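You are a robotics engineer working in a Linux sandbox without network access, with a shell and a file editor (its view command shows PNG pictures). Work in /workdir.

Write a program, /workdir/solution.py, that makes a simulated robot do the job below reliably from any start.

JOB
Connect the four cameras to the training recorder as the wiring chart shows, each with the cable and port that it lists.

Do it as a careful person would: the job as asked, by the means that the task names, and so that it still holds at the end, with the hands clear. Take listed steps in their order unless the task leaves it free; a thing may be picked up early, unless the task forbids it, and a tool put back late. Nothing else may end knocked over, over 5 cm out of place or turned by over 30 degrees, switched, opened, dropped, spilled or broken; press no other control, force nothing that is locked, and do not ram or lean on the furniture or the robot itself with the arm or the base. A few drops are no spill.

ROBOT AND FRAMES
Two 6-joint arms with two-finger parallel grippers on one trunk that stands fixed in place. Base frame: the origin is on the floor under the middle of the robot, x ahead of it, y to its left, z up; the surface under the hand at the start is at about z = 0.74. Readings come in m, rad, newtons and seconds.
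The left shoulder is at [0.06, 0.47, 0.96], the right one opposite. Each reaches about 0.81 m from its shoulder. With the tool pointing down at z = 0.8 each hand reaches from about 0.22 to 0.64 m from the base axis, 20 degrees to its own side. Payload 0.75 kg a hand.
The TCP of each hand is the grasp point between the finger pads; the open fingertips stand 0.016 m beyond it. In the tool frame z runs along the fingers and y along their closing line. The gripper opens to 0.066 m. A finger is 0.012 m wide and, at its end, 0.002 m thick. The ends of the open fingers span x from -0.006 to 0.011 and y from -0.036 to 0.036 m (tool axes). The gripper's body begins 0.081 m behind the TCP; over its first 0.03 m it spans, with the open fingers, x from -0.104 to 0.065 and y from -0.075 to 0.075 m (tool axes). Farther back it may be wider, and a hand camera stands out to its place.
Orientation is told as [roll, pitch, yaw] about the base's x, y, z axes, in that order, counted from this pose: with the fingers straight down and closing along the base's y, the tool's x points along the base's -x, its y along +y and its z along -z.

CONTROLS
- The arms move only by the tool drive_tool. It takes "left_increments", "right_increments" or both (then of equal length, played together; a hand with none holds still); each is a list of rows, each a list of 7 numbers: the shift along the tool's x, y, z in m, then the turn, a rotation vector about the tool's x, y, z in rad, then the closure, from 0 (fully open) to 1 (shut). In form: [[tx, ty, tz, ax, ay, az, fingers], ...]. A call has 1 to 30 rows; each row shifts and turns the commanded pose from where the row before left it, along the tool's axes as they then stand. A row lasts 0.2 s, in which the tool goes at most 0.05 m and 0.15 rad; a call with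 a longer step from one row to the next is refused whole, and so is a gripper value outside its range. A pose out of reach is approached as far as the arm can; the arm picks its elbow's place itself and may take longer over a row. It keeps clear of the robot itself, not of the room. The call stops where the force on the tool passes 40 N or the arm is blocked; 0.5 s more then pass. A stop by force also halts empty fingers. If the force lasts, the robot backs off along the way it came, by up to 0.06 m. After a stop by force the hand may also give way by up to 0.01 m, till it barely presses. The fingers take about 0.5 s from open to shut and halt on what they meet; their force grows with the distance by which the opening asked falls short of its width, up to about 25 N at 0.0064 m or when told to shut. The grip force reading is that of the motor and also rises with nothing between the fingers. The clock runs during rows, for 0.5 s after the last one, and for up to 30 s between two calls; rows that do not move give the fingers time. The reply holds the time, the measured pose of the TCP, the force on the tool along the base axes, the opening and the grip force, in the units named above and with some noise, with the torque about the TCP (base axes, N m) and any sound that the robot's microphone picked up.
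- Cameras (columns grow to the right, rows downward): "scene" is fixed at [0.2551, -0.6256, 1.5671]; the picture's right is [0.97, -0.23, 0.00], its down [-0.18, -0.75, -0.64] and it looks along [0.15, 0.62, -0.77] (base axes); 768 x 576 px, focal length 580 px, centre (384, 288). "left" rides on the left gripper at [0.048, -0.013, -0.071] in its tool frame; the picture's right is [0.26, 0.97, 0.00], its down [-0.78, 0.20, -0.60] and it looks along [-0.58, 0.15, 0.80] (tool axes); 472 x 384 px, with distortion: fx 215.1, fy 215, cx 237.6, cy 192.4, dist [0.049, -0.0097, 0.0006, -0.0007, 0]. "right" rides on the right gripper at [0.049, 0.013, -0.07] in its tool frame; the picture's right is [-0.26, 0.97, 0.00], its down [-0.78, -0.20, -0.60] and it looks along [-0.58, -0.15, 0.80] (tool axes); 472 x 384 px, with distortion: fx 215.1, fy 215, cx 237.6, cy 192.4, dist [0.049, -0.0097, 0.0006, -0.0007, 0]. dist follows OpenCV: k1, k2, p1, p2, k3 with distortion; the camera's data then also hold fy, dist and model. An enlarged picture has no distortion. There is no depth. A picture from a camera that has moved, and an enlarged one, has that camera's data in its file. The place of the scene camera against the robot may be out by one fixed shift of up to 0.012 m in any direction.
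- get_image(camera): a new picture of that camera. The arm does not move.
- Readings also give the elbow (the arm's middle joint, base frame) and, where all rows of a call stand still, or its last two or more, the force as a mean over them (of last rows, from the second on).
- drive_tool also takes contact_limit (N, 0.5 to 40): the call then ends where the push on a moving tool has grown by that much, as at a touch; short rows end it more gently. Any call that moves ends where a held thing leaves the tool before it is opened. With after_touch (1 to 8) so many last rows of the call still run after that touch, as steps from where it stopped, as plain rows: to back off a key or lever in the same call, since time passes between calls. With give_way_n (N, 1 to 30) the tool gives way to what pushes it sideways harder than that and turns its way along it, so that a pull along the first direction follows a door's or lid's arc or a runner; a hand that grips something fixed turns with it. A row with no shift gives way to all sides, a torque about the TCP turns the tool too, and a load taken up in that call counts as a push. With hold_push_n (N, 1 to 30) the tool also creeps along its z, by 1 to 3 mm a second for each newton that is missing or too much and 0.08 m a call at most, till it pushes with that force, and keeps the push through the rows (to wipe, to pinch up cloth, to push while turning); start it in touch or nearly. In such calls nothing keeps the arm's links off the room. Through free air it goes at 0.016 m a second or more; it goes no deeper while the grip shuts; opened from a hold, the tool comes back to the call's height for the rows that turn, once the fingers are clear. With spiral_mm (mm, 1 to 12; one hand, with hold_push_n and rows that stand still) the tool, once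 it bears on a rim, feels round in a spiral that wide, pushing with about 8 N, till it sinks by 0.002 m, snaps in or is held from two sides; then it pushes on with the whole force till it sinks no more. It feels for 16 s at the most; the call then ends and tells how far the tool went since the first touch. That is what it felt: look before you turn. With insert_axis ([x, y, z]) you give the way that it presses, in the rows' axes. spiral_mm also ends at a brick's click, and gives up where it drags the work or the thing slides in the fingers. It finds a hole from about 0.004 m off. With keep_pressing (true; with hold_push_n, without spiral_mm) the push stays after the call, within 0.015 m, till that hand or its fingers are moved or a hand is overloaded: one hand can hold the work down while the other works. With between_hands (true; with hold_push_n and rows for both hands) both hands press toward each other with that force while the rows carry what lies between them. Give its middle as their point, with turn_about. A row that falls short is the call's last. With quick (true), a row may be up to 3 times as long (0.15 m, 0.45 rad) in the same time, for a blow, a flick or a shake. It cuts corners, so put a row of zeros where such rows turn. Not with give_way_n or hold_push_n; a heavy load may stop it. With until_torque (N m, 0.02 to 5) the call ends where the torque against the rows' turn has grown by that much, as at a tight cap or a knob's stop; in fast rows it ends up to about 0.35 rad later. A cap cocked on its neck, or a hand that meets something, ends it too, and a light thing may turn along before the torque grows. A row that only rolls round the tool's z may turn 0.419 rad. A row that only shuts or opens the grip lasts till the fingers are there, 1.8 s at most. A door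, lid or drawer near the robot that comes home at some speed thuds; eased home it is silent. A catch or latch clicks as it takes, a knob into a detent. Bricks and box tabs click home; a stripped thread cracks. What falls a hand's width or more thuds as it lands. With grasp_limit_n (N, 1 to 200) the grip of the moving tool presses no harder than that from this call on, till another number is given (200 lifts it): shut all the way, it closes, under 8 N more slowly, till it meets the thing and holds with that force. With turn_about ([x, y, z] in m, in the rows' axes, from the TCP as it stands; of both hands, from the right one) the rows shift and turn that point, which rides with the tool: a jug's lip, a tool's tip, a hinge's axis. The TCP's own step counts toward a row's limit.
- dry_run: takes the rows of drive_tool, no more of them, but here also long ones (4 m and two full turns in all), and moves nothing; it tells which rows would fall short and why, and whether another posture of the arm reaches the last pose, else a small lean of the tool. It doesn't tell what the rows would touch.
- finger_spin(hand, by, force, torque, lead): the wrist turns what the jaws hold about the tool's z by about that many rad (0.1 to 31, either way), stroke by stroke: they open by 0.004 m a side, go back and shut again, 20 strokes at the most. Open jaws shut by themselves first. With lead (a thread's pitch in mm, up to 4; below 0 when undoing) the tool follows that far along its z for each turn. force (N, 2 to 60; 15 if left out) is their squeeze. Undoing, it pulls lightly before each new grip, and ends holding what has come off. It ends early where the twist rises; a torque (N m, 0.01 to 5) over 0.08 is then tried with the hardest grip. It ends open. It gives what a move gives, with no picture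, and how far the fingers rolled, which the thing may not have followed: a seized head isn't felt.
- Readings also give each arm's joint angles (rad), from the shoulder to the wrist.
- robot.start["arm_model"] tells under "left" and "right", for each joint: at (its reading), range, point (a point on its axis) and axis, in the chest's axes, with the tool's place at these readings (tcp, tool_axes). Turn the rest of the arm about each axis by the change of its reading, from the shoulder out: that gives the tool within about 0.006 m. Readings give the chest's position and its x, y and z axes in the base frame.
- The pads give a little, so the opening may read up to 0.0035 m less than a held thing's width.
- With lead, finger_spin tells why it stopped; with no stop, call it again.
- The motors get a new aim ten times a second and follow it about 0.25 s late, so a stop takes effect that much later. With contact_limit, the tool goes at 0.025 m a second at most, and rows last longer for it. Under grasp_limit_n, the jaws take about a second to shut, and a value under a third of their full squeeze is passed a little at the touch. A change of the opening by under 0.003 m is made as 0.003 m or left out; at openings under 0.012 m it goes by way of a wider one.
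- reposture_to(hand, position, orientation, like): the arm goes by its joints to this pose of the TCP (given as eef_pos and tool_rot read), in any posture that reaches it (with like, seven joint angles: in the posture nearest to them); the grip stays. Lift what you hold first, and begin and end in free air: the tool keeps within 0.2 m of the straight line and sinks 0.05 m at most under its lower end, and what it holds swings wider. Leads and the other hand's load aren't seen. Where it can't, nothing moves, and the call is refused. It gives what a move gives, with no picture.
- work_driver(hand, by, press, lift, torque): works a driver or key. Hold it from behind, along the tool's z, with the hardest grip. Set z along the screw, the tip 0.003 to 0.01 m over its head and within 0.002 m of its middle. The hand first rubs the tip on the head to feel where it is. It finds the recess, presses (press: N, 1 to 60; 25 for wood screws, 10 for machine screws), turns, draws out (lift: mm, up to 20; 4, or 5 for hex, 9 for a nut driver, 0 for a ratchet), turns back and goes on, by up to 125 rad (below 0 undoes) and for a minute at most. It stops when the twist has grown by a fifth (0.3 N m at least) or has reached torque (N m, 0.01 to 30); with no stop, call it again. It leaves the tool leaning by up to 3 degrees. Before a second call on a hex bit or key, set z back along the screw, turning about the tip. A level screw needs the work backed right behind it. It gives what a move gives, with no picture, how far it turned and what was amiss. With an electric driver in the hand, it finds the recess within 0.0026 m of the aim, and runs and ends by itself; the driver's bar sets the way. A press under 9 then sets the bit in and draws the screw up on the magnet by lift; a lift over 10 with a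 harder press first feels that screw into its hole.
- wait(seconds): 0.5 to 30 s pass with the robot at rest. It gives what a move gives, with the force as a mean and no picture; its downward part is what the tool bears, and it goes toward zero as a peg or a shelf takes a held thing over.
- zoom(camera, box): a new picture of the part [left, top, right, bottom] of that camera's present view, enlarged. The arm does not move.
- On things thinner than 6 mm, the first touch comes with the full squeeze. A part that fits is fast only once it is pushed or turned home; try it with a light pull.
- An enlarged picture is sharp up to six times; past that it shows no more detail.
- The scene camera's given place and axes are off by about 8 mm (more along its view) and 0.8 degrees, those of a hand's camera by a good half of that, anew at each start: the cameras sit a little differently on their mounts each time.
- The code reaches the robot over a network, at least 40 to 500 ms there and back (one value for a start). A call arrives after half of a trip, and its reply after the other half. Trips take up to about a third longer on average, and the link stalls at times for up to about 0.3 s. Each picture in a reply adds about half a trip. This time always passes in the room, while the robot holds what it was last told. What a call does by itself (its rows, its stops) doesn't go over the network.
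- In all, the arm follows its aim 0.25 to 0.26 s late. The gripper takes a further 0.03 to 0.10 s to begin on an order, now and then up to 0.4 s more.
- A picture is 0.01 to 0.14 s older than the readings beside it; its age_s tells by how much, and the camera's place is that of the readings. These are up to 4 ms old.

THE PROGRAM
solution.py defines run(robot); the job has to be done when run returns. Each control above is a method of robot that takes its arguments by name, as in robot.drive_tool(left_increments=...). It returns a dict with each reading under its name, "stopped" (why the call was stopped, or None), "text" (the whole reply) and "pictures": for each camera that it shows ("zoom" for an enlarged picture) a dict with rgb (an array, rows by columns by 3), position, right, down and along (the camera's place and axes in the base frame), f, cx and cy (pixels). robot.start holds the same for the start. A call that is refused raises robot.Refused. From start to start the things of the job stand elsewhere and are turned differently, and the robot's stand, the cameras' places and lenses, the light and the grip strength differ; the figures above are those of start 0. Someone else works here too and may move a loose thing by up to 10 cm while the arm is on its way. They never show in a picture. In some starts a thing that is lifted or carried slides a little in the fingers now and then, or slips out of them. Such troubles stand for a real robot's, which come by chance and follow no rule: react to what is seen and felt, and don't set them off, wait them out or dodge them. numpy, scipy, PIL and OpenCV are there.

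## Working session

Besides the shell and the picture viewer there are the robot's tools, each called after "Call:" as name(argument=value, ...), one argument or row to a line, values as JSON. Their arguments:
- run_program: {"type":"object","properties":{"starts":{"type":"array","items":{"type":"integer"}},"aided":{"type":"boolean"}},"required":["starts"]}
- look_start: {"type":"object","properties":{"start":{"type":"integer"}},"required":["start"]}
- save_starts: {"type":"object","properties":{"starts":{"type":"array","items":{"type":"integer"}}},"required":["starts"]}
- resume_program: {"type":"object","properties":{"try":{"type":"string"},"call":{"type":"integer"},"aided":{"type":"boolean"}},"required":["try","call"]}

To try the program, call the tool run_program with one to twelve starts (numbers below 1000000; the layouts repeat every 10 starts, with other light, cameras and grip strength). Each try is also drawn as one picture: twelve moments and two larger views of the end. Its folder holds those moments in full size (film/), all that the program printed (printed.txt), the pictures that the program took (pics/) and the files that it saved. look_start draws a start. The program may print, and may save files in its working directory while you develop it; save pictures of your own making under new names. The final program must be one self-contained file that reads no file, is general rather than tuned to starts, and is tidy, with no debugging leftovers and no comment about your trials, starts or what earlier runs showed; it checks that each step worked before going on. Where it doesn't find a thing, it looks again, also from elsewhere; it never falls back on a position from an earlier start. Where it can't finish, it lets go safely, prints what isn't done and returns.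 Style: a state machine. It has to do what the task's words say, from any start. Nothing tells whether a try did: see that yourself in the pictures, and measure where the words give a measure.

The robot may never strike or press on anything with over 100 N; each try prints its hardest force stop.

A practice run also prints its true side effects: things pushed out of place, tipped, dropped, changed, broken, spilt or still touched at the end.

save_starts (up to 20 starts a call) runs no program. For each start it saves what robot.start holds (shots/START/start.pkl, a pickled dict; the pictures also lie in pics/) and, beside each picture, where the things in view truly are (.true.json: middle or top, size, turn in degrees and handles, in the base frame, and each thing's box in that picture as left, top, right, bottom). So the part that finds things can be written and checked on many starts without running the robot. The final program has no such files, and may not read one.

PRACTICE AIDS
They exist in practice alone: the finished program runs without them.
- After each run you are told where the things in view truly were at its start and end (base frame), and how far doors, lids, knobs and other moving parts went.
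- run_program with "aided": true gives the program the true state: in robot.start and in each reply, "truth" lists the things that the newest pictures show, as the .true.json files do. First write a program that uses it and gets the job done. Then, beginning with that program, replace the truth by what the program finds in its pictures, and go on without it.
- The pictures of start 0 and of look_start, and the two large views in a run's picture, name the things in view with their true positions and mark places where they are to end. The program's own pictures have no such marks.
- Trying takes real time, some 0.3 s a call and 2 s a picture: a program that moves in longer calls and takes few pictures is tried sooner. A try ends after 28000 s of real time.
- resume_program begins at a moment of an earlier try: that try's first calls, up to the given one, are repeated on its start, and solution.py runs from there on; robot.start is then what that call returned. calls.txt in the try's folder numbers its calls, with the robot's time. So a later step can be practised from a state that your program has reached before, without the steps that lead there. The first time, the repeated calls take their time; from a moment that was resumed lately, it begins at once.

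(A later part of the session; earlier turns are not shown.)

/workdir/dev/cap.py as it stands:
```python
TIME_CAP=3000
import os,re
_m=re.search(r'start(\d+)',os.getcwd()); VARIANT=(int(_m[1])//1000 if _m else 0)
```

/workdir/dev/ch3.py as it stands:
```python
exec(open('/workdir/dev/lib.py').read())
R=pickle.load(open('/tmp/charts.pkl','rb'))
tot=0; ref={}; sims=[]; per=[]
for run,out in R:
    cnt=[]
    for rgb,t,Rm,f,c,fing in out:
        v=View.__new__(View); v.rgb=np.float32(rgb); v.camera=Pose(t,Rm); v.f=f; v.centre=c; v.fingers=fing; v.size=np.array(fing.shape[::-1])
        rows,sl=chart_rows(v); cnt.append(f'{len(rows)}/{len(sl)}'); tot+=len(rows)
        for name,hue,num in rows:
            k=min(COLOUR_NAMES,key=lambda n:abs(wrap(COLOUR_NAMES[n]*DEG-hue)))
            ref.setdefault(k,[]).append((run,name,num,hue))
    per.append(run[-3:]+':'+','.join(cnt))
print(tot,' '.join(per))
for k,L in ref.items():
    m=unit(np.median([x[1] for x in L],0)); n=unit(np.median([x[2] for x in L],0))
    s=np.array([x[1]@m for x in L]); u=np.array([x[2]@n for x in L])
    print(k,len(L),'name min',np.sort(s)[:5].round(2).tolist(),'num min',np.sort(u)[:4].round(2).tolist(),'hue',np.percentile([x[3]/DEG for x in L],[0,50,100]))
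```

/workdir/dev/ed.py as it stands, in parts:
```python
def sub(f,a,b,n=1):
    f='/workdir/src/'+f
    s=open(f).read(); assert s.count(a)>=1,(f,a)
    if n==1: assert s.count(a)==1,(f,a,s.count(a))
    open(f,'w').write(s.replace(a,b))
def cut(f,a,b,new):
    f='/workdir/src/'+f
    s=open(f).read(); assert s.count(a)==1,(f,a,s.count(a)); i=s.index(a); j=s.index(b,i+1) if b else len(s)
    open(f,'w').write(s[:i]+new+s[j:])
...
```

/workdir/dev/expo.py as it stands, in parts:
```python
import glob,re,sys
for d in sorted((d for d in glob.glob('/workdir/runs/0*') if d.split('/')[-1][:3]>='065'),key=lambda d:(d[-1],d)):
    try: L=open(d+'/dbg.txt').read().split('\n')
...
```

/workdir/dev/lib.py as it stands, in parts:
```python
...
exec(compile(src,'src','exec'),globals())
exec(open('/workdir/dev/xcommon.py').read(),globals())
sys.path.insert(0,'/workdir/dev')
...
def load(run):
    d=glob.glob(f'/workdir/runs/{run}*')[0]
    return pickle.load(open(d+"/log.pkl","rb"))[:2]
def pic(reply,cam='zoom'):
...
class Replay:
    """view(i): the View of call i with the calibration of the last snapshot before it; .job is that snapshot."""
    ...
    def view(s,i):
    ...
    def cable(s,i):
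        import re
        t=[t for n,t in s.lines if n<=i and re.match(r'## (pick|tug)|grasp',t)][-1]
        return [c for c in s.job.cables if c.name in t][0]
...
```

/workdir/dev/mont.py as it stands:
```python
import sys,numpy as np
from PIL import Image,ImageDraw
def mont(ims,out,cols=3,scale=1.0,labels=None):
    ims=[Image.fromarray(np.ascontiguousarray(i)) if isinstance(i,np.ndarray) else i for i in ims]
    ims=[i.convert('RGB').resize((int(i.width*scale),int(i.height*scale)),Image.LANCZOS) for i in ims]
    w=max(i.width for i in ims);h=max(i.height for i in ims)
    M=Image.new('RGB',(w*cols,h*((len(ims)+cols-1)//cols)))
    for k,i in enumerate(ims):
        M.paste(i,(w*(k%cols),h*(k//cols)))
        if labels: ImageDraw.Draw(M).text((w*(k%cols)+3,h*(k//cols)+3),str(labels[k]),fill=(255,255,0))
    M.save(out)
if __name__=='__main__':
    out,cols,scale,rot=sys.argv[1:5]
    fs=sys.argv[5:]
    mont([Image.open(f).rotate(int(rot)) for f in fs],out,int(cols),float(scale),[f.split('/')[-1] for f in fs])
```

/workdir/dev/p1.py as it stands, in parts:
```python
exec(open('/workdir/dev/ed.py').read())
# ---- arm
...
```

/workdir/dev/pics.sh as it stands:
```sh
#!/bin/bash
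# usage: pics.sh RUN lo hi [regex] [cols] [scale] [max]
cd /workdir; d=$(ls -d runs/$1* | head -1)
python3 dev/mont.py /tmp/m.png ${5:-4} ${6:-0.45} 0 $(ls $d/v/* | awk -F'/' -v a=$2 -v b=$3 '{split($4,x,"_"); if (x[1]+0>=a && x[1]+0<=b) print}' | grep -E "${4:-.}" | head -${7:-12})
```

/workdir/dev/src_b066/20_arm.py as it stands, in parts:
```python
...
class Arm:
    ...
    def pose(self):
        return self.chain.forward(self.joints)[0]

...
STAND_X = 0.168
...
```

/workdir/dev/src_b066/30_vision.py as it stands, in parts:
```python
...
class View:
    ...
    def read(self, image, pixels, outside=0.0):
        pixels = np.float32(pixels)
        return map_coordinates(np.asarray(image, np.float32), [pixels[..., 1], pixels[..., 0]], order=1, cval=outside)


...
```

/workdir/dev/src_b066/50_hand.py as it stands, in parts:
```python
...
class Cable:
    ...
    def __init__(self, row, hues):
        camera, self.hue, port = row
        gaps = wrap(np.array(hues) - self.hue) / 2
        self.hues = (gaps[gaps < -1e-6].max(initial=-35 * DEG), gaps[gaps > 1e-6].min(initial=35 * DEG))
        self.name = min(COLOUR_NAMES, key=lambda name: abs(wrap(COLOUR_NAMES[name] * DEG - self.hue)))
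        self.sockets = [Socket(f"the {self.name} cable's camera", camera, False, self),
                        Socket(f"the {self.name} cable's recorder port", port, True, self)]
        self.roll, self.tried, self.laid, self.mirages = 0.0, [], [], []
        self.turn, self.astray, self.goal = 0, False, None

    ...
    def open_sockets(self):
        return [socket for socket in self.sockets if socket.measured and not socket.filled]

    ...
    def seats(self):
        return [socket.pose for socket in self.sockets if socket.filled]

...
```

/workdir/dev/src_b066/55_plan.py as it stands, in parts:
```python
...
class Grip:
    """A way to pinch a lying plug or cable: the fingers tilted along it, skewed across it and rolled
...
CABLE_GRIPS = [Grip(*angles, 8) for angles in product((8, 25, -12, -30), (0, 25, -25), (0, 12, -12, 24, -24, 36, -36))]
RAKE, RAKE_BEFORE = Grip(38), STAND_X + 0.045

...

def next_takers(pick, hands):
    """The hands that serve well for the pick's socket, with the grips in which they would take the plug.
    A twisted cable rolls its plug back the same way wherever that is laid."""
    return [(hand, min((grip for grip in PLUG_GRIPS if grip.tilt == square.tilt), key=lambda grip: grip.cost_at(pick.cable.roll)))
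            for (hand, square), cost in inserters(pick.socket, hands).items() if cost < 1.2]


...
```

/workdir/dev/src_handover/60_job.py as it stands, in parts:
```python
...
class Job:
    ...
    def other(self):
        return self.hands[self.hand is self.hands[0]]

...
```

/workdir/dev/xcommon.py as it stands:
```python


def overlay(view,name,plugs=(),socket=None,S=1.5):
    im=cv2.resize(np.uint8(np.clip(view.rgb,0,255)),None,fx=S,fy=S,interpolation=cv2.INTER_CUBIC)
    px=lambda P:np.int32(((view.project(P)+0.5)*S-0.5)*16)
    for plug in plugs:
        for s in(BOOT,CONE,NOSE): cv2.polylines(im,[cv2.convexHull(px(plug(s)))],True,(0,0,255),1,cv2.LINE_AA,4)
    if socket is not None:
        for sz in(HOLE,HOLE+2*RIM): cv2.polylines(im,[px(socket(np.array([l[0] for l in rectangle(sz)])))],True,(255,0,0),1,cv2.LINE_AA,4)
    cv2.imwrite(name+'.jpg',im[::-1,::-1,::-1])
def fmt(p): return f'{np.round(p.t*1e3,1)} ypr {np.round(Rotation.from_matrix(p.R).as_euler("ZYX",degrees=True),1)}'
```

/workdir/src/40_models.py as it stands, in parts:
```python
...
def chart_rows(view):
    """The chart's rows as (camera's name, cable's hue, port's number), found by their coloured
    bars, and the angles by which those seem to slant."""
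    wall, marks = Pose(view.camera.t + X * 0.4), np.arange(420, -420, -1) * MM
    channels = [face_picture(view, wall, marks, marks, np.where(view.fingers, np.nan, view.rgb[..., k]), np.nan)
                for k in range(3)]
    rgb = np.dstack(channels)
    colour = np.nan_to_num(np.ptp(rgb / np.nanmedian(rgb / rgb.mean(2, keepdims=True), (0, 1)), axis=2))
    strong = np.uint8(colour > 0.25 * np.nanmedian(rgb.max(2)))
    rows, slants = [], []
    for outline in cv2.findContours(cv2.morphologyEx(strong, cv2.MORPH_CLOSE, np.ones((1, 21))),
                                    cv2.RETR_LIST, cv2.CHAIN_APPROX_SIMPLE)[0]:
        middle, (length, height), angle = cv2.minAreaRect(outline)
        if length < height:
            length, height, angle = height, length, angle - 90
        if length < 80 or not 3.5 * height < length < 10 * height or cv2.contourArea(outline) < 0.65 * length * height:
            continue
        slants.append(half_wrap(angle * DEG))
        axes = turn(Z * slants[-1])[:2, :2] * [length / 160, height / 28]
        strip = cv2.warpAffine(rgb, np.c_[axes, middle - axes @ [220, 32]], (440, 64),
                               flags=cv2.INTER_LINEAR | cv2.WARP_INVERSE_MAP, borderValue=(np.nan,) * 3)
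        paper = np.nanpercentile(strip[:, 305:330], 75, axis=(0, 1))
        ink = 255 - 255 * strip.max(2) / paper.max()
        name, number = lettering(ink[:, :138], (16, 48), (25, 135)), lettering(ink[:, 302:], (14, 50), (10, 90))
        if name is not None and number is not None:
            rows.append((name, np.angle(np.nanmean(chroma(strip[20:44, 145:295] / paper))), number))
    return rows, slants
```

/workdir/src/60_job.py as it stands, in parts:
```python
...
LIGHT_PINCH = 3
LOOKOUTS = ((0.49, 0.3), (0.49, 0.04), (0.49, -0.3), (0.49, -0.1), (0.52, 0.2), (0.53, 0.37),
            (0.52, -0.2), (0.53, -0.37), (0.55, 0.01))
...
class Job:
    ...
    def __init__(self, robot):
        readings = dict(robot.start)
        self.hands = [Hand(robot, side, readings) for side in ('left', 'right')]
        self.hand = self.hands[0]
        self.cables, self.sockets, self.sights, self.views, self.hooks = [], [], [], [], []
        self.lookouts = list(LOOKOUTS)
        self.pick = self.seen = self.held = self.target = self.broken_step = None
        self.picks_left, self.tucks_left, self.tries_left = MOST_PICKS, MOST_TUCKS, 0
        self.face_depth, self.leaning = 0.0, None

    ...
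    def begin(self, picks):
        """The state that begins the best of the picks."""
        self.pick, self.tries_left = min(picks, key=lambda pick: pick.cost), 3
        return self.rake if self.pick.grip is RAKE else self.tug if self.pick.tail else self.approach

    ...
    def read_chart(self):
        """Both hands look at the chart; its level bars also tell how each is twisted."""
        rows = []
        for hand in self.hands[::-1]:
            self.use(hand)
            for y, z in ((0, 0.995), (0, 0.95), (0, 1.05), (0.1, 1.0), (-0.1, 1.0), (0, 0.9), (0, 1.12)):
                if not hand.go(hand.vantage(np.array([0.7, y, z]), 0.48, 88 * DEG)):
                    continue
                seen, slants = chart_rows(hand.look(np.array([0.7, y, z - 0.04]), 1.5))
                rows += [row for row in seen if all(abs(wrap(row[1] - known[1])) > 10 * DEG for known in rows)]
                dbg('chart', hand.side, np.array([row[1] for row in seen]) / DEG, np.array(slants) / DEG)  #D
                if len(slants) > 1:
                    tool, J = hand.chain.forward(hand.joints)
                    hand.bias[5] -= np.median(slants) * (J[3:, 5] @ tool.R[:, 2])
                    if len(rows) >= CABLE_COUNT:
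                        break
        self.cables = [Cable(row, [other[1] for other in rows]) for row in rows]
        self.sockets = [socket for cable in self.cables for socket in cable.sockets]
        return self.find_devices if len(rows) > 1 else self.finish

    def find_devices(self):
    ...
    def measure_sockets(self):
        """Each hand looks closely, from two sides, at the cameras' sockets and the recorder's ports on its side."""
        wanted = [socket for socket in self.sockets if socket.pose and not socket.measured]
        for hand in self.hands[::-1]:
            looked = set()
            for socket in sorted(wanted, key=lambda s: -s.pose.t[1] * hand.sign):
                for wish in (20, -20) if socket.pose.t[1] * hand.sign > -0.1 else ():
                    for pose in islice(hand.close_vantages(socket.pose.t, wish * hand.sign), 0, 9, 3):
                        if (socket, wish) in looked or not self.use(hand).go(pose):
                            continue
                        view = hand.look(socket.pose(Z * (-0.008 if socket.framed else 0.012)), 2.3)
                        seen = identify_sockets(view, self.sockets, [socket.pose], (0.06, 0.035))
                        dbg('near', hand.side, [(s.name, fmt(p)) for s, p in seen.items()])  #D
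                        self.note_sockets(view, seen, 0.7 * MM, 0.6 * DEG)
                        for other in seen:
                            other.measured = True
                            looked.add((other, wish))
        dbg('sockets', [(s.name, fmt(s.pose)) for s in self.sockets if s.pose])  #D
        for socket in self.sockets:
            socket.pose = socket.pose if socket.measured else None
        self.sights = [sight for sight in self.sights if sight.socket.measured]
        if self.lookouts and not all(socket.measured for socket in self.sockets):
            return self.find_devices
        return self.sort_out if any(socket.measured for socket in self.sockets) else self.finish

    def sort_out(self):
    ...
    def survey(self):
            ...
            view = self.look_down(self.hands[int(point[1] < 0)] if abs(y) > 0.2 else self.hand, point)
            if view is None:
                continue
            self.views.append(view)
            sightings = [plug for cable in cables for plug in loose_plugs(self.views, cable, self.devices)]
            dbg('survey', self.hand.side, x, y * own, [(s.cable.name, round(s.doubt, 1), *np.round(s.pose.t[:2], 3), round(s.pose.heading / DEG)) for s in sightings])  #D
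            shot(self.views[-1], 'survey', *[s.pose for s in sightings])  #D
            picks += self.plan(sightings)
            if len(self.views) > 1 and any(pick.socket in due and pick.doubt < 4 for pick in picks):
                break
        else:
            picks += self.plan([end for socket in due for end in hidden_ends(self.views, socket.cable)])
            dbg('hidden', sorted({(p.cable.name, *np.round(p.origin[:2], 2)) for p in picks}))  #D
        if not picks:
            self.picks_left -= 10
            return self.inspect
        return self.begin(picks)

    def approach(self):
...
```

```bash
cd /workdir; sleep 120; cat /tmp/bash_jobs.1000/1e8a9117eb42/stdout | cut -c1-2500; cat /tmp/bash_jobs.1000/1e8a9117eb42/stderr | tail -5; ps aux | grep ch2 | head -5; nproc; free -g | head -2
```

```text
2
               total        used        free      shared  buff/cache   available
Mem:               3           3           0           0           0           0
```

```bash
cd /workdir; kill -- -$(cat /tmp/bash_jobs.1000/1e8a9117eb42/pid); sleep 1; pkill -f dev/ch2.py; cat > dev/ch2.py <<'E'
import sys,gc; sys.path.insert(0,'/workdir/dev')
from lib import *
os.makedirs('/tmp/charts',exist_ok=True)
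ds=[d for d in sorted(glob.glob('/workdir/runs/0*')) if d.split('/')[-1][:3]>='061' and os.path.exists(d+'/log.pkl')]
for d in ds[::-1]:
    run=d.split('/')[-1]; out=[]
    if os.path.exists(f'/tmp/charts/{run}.pkl') or os.path.getsize(d+'/log.pkl')>4e8: continue
    try:
        R=Replay(run)
        for i,l in R.lines:
            if l.startswith('chart '):
                v=R.view(i); out.append((v.rgb.astype(np.float16),v.camera.t,v.camera.R,v.f,v.centre,v.fingers))
    except Exception as e: print(run,repr(e)[:80])
    R=v=None; gc.collect()
    if out: pickle.dump(out,open(f'/tmp/charts/{run}.pkl','wb'))
E
timeout 400 python3 dev/ch2.py; ls /tmp/charts | wc -l
sed -i "s#^R=pickle.load.*#R=((f[-7:-4]+'',pickle.load(open(f,'rb'))) for f in sorted(glob.glob('/tmp/charts/*.pkl')))#" dev/ch3.py
```

```text
066_start305 ValueError('min() iterable argument is empty')
43
```

```bash
cd /workdir; echo BEFORE; python3 dev/ch3.py | cut -c1-1100; python3 - <<'E'
exec(open('/workdir/dev/ed.py').read())
cut(M,"    strong = np.uint8(colour > 0.25","        slants.append(half_wrap",'''    strong = cv2.medianBlur(np.uint8(colour > 0.25 * np.nanmedian(rgb.max(2))), 3)
    bars, rows, slants = [], [], []
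    for outline in cv2.findContours(cv2.morphologyEx(strong, cv2.MORPH_CLOSE, np.ones((1, 21))),
                                    cv2.RETR_LIST, cv2.CHAIN_APPROX_SIMPLE)[0]:
        middle, (length, height), angle = cv2.minAreaRect(outline)
        if length < height:
            length, height, angle = height, length, angle - 90
        if max(80, 3.5 * height) < length < 10 * height and cv2.contourArea(outline) > 0.65 * length * height:
            bars.append((length, height, middle, angle))
    for length, height, middle, angle in bars:
        if sum(abs(other[0] - length) < 0.05 * length for other in bars) < 2:
            continue
''')
E
sed -n 324,356p src/40_models.py; dev/build.sh dev/cap.py; echo AFTER; python3 dev/ch3.py | cut -c1-1100
```

```text
BEFORE
417 214:2/4,2/4,2/4,3/4 221:3/4,2/4,3/4,4/4 223:4/4,4/4 224:3/4,3/4,3/4 229:3/4,2/4,3/4,3/4 231:4/4,3/4 233:4/4,4/4 239:3/4,2/4,4/4,4/4 234:4/4,3/4 241:1/4,0/4,3/4,3/4,4/4 243:3/4,3/4,3/4,4/4 244:4/4,3/4 249:3/4,2/4,3/4,4/4 251:4/4,4/4 253:4/4,4/4 254:4/4,3/4 259:3/4,2/4,4/4,4/4 264:4/4,3/4 269:3/4,2/4,3/4,3/4 279:3/4,2/4,3/4,3/4 300:3/4,3/4,2/4,3/4 301:4/4,4/4 302:3/4,3/4,3/4 303:4/4,4/4 304:2/4,2/4,2/4,3/4 306:4/4,4/4 307:3/4,3/4,3/4 308:3/4,3/4,3/4 309:3/4,2/4,3/4,3/4 311:3/4,3/4,3/4,4/4 319:3/4,2/4,3/4,4/4 305:4/4,4/4,3/4 312:3/4,3/4,4/4 313:3/4,2/4,3/4,4/4 314:3/4,3/4,3/4 315:4/4,4/4 321:3/4,1/4,3/4,4/4 323:4/4,3/4 329:3/4,2/4,2/4,3/4,3/4,4/4 331:3/4,0/4,2/4,4/4 333:4/4,4/4 339:4/4,4/4 343:4/4,4/4
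orange 128 name min [0.98, 0.98, 0.99, 0.99, 0.99] num min [0.98, 0.98, 0.98, 0.98] hue [17.7 21.9 25.3]
green 116 name min [0.97, 0.97, 0.97, 0.97, 0.97] num min [0.98, 0.98, 0.99, 0.99] hue [139.7 142.9 147.7]
purple 102 name min [0.98, 0.98, 0.99, 0.99, 0.99] num min [0.97, 0.98, 0.98, 0.98] hue [-103.5 -100.2  -98.3]
red 71 name min [-0.02, 0.01, 0.12, 0.97, 0.97] num min [0.97, 0.97, 0.97, 0.98] hue [-2.1 -1.   0.1]
def chart_rows(view):
    """The chart's rows as (camera's name, cable's hue, port's number), found by their coloured
    bars, and the angles by which those seem to slant."""
    wall, marks = Pose(view.camera.t + X * 0.4), np.arange(420, -420, -1) * MM
    channels = [face_picture(view, wall, marks, marks, np.where(view.fingers, np.nan, view.rgb[..., k]), np.nan)
                for k in range(3)]
    rgb = np.dstack(channels)
    colour = np.nan_to_num(np.ptp(rgb / np.nanmedian(rgb / rgb.mean(2, keepdims=True), (0, 1)), axis=2))
    strong = cv2.medianBlur(np.uint8(colour > 0.25 * np.nanmedian(rgb.max(2))), 3)
    bars, rows, slants = [], [], []
    for outline in cv2.findContours(cv2.morphologyEx(strong, cv2.MORPH_CLOSE, np.ones((1, 21))),
                                    cv2.RETR_LIST, cv2.CHAIN_APPROX_SIMPLE)[0]:
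        middle, (length, height), angle = cv2.minAreaRect(outline)
        if length < height:
            length, height, angle = height, length, angle - 90
        if max(80, 3.5 * height) < length < 10 * height and cv2.contourArea(outline) > 0.65 * length * height:
            bars.append((length, height, middle, angle))
    for length, height, middle, angle in bars:
        if sum(abs(other[0] - length) < 0.05 * length for other in bars) < 2:
            continue
        slants.append(half_wrap(angle * DEG))
        axes = turn(Z * slants[-1])[:2, :2] * [length / 160, height / 28]
        strip = cv2.warpAffine(rgb, np.c_[axes, middle - axes @ [220, 32]], (440, 64),
                               flags=cv2.INTER_LINEAR | cv2.WARP_INVERSE_MAP, borderValue=(np.nan,) * 3)
        paper = np.nanpercentile(strip[:, 305:330], 75, axis=(0, 1))
        ink = 255 - 255 * strip.max(2) / paper.max()
        name, number = lettering(ink[:, :138], (16, 48), (25, 135)), lettering(ink[:, 302:], (14, 50), (10, 90))
        if name is not None and number is not None:
            rows.append((name, np.angle(np.nanmean(chroma(strip[20:44, 145:295] / paper))), number))
    return rows, slants
AFTER
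418 214:2/4,2/3,2/4,3/4 221:3/4,2/3,3/4,4/4 223:4/4,4/4 224:3/4,3/4,3/4 229:3/4,2/4,3/4,3/4 231:4/4,3/4 233:4/4,4/4 239:3/4,2/4,4/4,4/4 234:4/4,3/4 241:1/4,0/3,3/4,3/4,4/4 243:3/4,3/4,3/4,4/4 244:4/4,3/4 249:3/4,2/4,3/4,4/4 251:4/4,4/4 253:4/4,4/4 254:4/4,3/4 259:3/4,2/4,4/4,4/4 264:4/4,3/4 269:3/4,2/4,3/4,3/3 279:3/4,2/4,3/4,3/4 300:3/4,3/4,2/4,3/4 301:4/4,4/4 302:3/4,3/4,3/4 303:4/4,4/4 304:2/4,2/4,2/4,3/4 306:4/4,4/4 307:3/4,3/4,3/4 308:3/4,3/4,3/3 309:3/4,2/4,3/4,3/4 311:3/4,3/3,3/4,4/4 319:3/4,2/4,3/4,4/4 305:4/4,4/4,3/3 312:3/4,3/4,4/4 313:3/4,2/4,3/4,4/4 314:3/4,2/3,3/4 315:4/4,4/4 321:3/3,1/3,3/4,4/4 323:4/4,3/4 329:3/4,2/4,3/4,3/4,4/4,4/4 331:3/4,0/3,2/4,4/4 333:4/4,4/4 339:4/4,4/4 343:4/4,4/4
orange 128 name min [0.98, 0.99, 0.99, 0.99, 0.99] num min [0.98, 0.98, 0.98, 0.98] hue [17.7 21.9 25.3]
green 116 name min [0.97, 0.97, 0.97, 0.97, 0.98] num min [0.98, 0.98, 0.98, 0.99] hue [139.9 142.9 147.7]
purple 102 name min [0.99, 0.99, 0.99, 0.99, 0.99] num min [0.97, 0.98, 0.98, 0.98] hue [-103.5 -100.2  -98.3]
red 72 name min [0.97, 0.97, 0.97, 0.98, 0.98] num min [0.97, 0.98, 0.98, 0.98] hue [-2.1 -1.   0.1]
```

```bash
cd /workdir; python3 - <<'E'
exec(open('/workdir/dev/ed.py').read())
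# chart read anew
sub(J,"LOOKOUTS = ((0.49, 0.3)","CHART_LOOKS = ((0, 0.995), (0, 0.95), (0, 1.05), (0.1, 1.0), (-0.1, 1.0), (0, 0.9), (0, 1.12))\nLOOKOUTS = ((0.49, 0.3)")
sub(J,"        self.lookouts = list(LOOKOUTS)\n","        self.chart_looks, self.lookouts = CHART_LOOKS, []\n")
sub(J,"            for y, z in ((0, 0.995), (0, 0.95), (0, 1.05), (0.1, 1.0), (-0.1, 1.0), (0, 0.9), (0, 1.12)):\n","            for y, z in self.chart_looks:\n")
sub(J,"""        return self.find_devices if len(rows) > 1 else self.finish
""","""        self.chart_looks, self.lookouts, self.sights = self.chart_looks[2:], list(LOOKOUTS), []
        return self.find_devices if len(rows) > 1 else self.finish
""")
sub(J,"""        if self.lookouts and not all(socket.measured for socket in self.sockets):
            return self.find_devices
        return self.sort_out if any(socket.measured for socket in self.sockets) else self.finish
""","""        missing = [socket for socket in self.sockets if not socket.measured]
        if missing and self.lookouts:
            return self.find_devices
        if missing and len(self.chart_looks) > 2:
            return self.read_chart
        return self.sort_out if len(missing) < len(self.sockets) else self.finish
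""")
# survey
sub(J,"""            if len(self.views) > 1 and any(pick.socket in due and pick.doubt < 4 for pick in picks):
                break
""","""            sure = {pick.socket for pick in picks if pick.doubt < 4}
            unseen = any(cable.seats and cable.open_sockets[0] not in sure for cable in cables)
            if len(self.views) > 1 + unseen and sure.intersection(due):
                break
""")
sub(J,"""            return self.inspect
        return self.begin(picks)
""","""            return self.inspect
        return self.begin(rescuing(picks) if all(cable.seats for cable in cables) else picks)
""")
sub(H,"self.turn, self.astray, self.goal = 0, False, None","self.turn, self.astray, self.at_risk, self.goal = 0, False, False, None")
sub(P,"def next_takers(pick, hands):",'''def rescuing(picks):
    """Of picks for the recorder, those to choose from. A cable throws its loop toward the stand as its second plug
    goes in, so a loose end that it could sweep over the bench's edge goes before it."""
    def in_its_sweep(pick):
        ends = sorted((pick.origin[1], pick.cable.seats[0].t[1]))
        return ends[0] < sweep[1] and sweep[0] < ends[1]

    for pick in picks:
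        pick.cable.at_risk |= bool(pick.doubt < 4 and pick.origin[0] < RISKY_BEFORE)
    best = min(picks, key=lambda pick: pick.cost)
    sweep = sorted(socket.pose.t[1] for socket in best.cable.sockets)
    first = [pick for pick in picks if pick.cable.at_risk and pick.doubt < 8 and in_its_sweep(pick)]
    return first if first and not best.cable.at_risk else picks


def next_takers(pick, hands):''')
sub(P,"RAKE, RAKE_BEFORE = Grip(38), STAND_X + 0.045","RAKE, RAKE_BEFORE, RISKY_BEFORE = Grip(38), STAND_X + 0.045, STAND_X + 0.067")
E
dev/build.sh dev/cap.py; python3 dev/undef.py; grep -n "def survey" -A38 src/60_job.py | grep -v '#D$'; python3 dev/brief.py 067_start321 | cut -c1-400 | tail -8
```

```text
353:    def survey(self):
354-        """Look over the bench and choose the next plug. The cameras come first, so that no loose end is dragged
355-        under the recorder's leads."""
356-        cables = [cable for cable in self.cables if cable.open_sockets]
358-        if not cables or self.picks_left <= 0:
359-            return self.check_stand
360-        if self.hooks:
361-            return self.unhook
362-        self.picks_left -= 1
363-        self.note_obstacles()
364-        due = [cable.open_sockets[0] for cable in cables]
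365-        due = [socket for socket in due if socket.begun] or [socket for socket in due if not socket.framed] or due
366-        self.views, picks, own = [], [], self.hand.sign
367-        for x, y in ((0, 0.11), (0, -0.11), (-0.1, 0), (0.08, 0), (0, 0.34), (-0.1, 0.25), (0, 0.55),
368-                     (0, -0.34), (-0.1, -0.25), (0, -0.55)):
369-            point = self.bench_middle + [x, y * own, 0]
370-            view = self.look_down(self.hands[int(point[1] < 0)] if abs(y) > 0.2 else self.hand, point)
371-            if view is None:
372-                continue
373-            self.views.append(view)
374-            sightings = [plug for cable in cables for plug in loose_plugs(self.views, cable, self.devices)]
377-            picks += self.plan(sightings)
378-            sure = {pick.socket for pick in picks if pick.doubt < 4}
379-            unseen = any(cable.seats and cable.open_sockets[0] not in sure for cable in cables)
380-            if len(self.views) > 1 + unseen and sure.intersection(due):
381-                break
382-        else:
383-            picks += self.plan([end for socket in due for end in hidden_ends(self.views, socket.cable)])
385-        if not picks:
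386-            self.picks_left -= 10
387-            return self.inspect
388-        return self.begin(rescuing(picks) if all(cable.seats for cable in cables) else picks)
389-
390-    def approach(self):
391-        """Hover over the plug, and find it in the closer view; a curl of cable can look like one from afar."""
306 Gc R (25,0,0) r [.279 .041] 96 g l >(33.10.75.)
333 Gc L (25,0,0) d25 [.332 .087] 76 g l e HOME
376 Op R (32,0,0) d32 [.445 -.176] -20 g l e HOME
417 tug Gp L 7 (8,0,0) [.451 .223] 6. w.0037 >(37.18.75.)
438 tug Gp L 5 (8,0,0) [.479 .163] 32. w.004 >(41.8.15.)
458 Gp L (25,0,0) d25 [.443 .052] -4 g l e HOME
496 Rp L (25,-42,-17) d25 [.22 .197] -72 g l RG >(251.6227.2-103.8) g l e not home [3.7 -. -.1] e not home [.8 -6. 4.6] e HOME
585 Pp R (25,42,17) r [.226 -.148] 72 g l e !stop !stop HOME tuck orange [223.4 12.9 745.5] ypr [168. . .] (25,0,0) w.0035 tuck orange [224.4 -78.8 745.5] ypr [164. . .] (25,0,0) w.004 tuck orange [287.1 -21.9 745.5] ypr [-12. . .] (8,0,0) w.0032 tuck orange [282.1 -19.6 745.5] ypr [-16. . .] (8,0,0) w.0035 tuck orange [223.2 -1.4 745.5] ypr [172. . .] (25,0,0) w.0035 tuck orange [221.7 .2 745.5] 
```

```bash
cd /workdir; grep -E "lean orange|## tuck" runs/067_start321/dbg.txt | cut -c1-110 | tail -22; dev/pics.sh 067_start321 620 812 "back|tuck" 5 0.6 20
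```

```text
[626] lean orange 51 [ 0.165 -0.03   0.761]
[628] ## tuck orange [223.4  12.9 745.5] ypr [168.   0.   0.] (25, 0, 0)
[644] lean orange 46 [ 0.165 -0.034  0.762]
[646] ## tuck orange [224.4 -78.8 745.5] ypr [164.   0.   0.] (25, 0, 0)
[664] lean orange 111 [ 0.165 -0.043  0.763]
[666] ## tuck orange [287.1 -21.9 745.5] ypr [-12.   0.   0.] (8, 0, 0)
[684] lean orange 75 [ 0.165 -0.039  0.762]
[686] ## tuck orange [282.1 -19.6 745.5] ypr [-16.   0.   0.] (8, 0, 0)
[704] lean orange 62 [ 0.165 -0.039  0.762]
[706] ## tuck orange [223.2  -1.4 745.5] ypr [172.   0.   0.] (25, 0, 0)
[724] lean orange 78 [ 0.165 -0.035  0.762]
[726] ## tuck orange [221.7   0.2 745.5] ypr [176.   0.   0.] (25, 0, 0)
[744] lean orange 41 [ 0.165 -0.037  0.761]
[746] ## tuck orange [269.2 -12.2 745.5] ypr [160.   0.   0.] (8, 0, 0)
[762] lean orange 7 [ 0.165 -0.036  0.76 ]
[765] lean orange 54 [ 0.165 -0.028  0.762]
[768] ## tuck orange [339.1 -46.1 745.5] ypr [-32.   0.   0.] (8, 0, 0)
[787] lean orange 0 
[790] lean orange 26 [ 0.165 -0.031  0.761]
```

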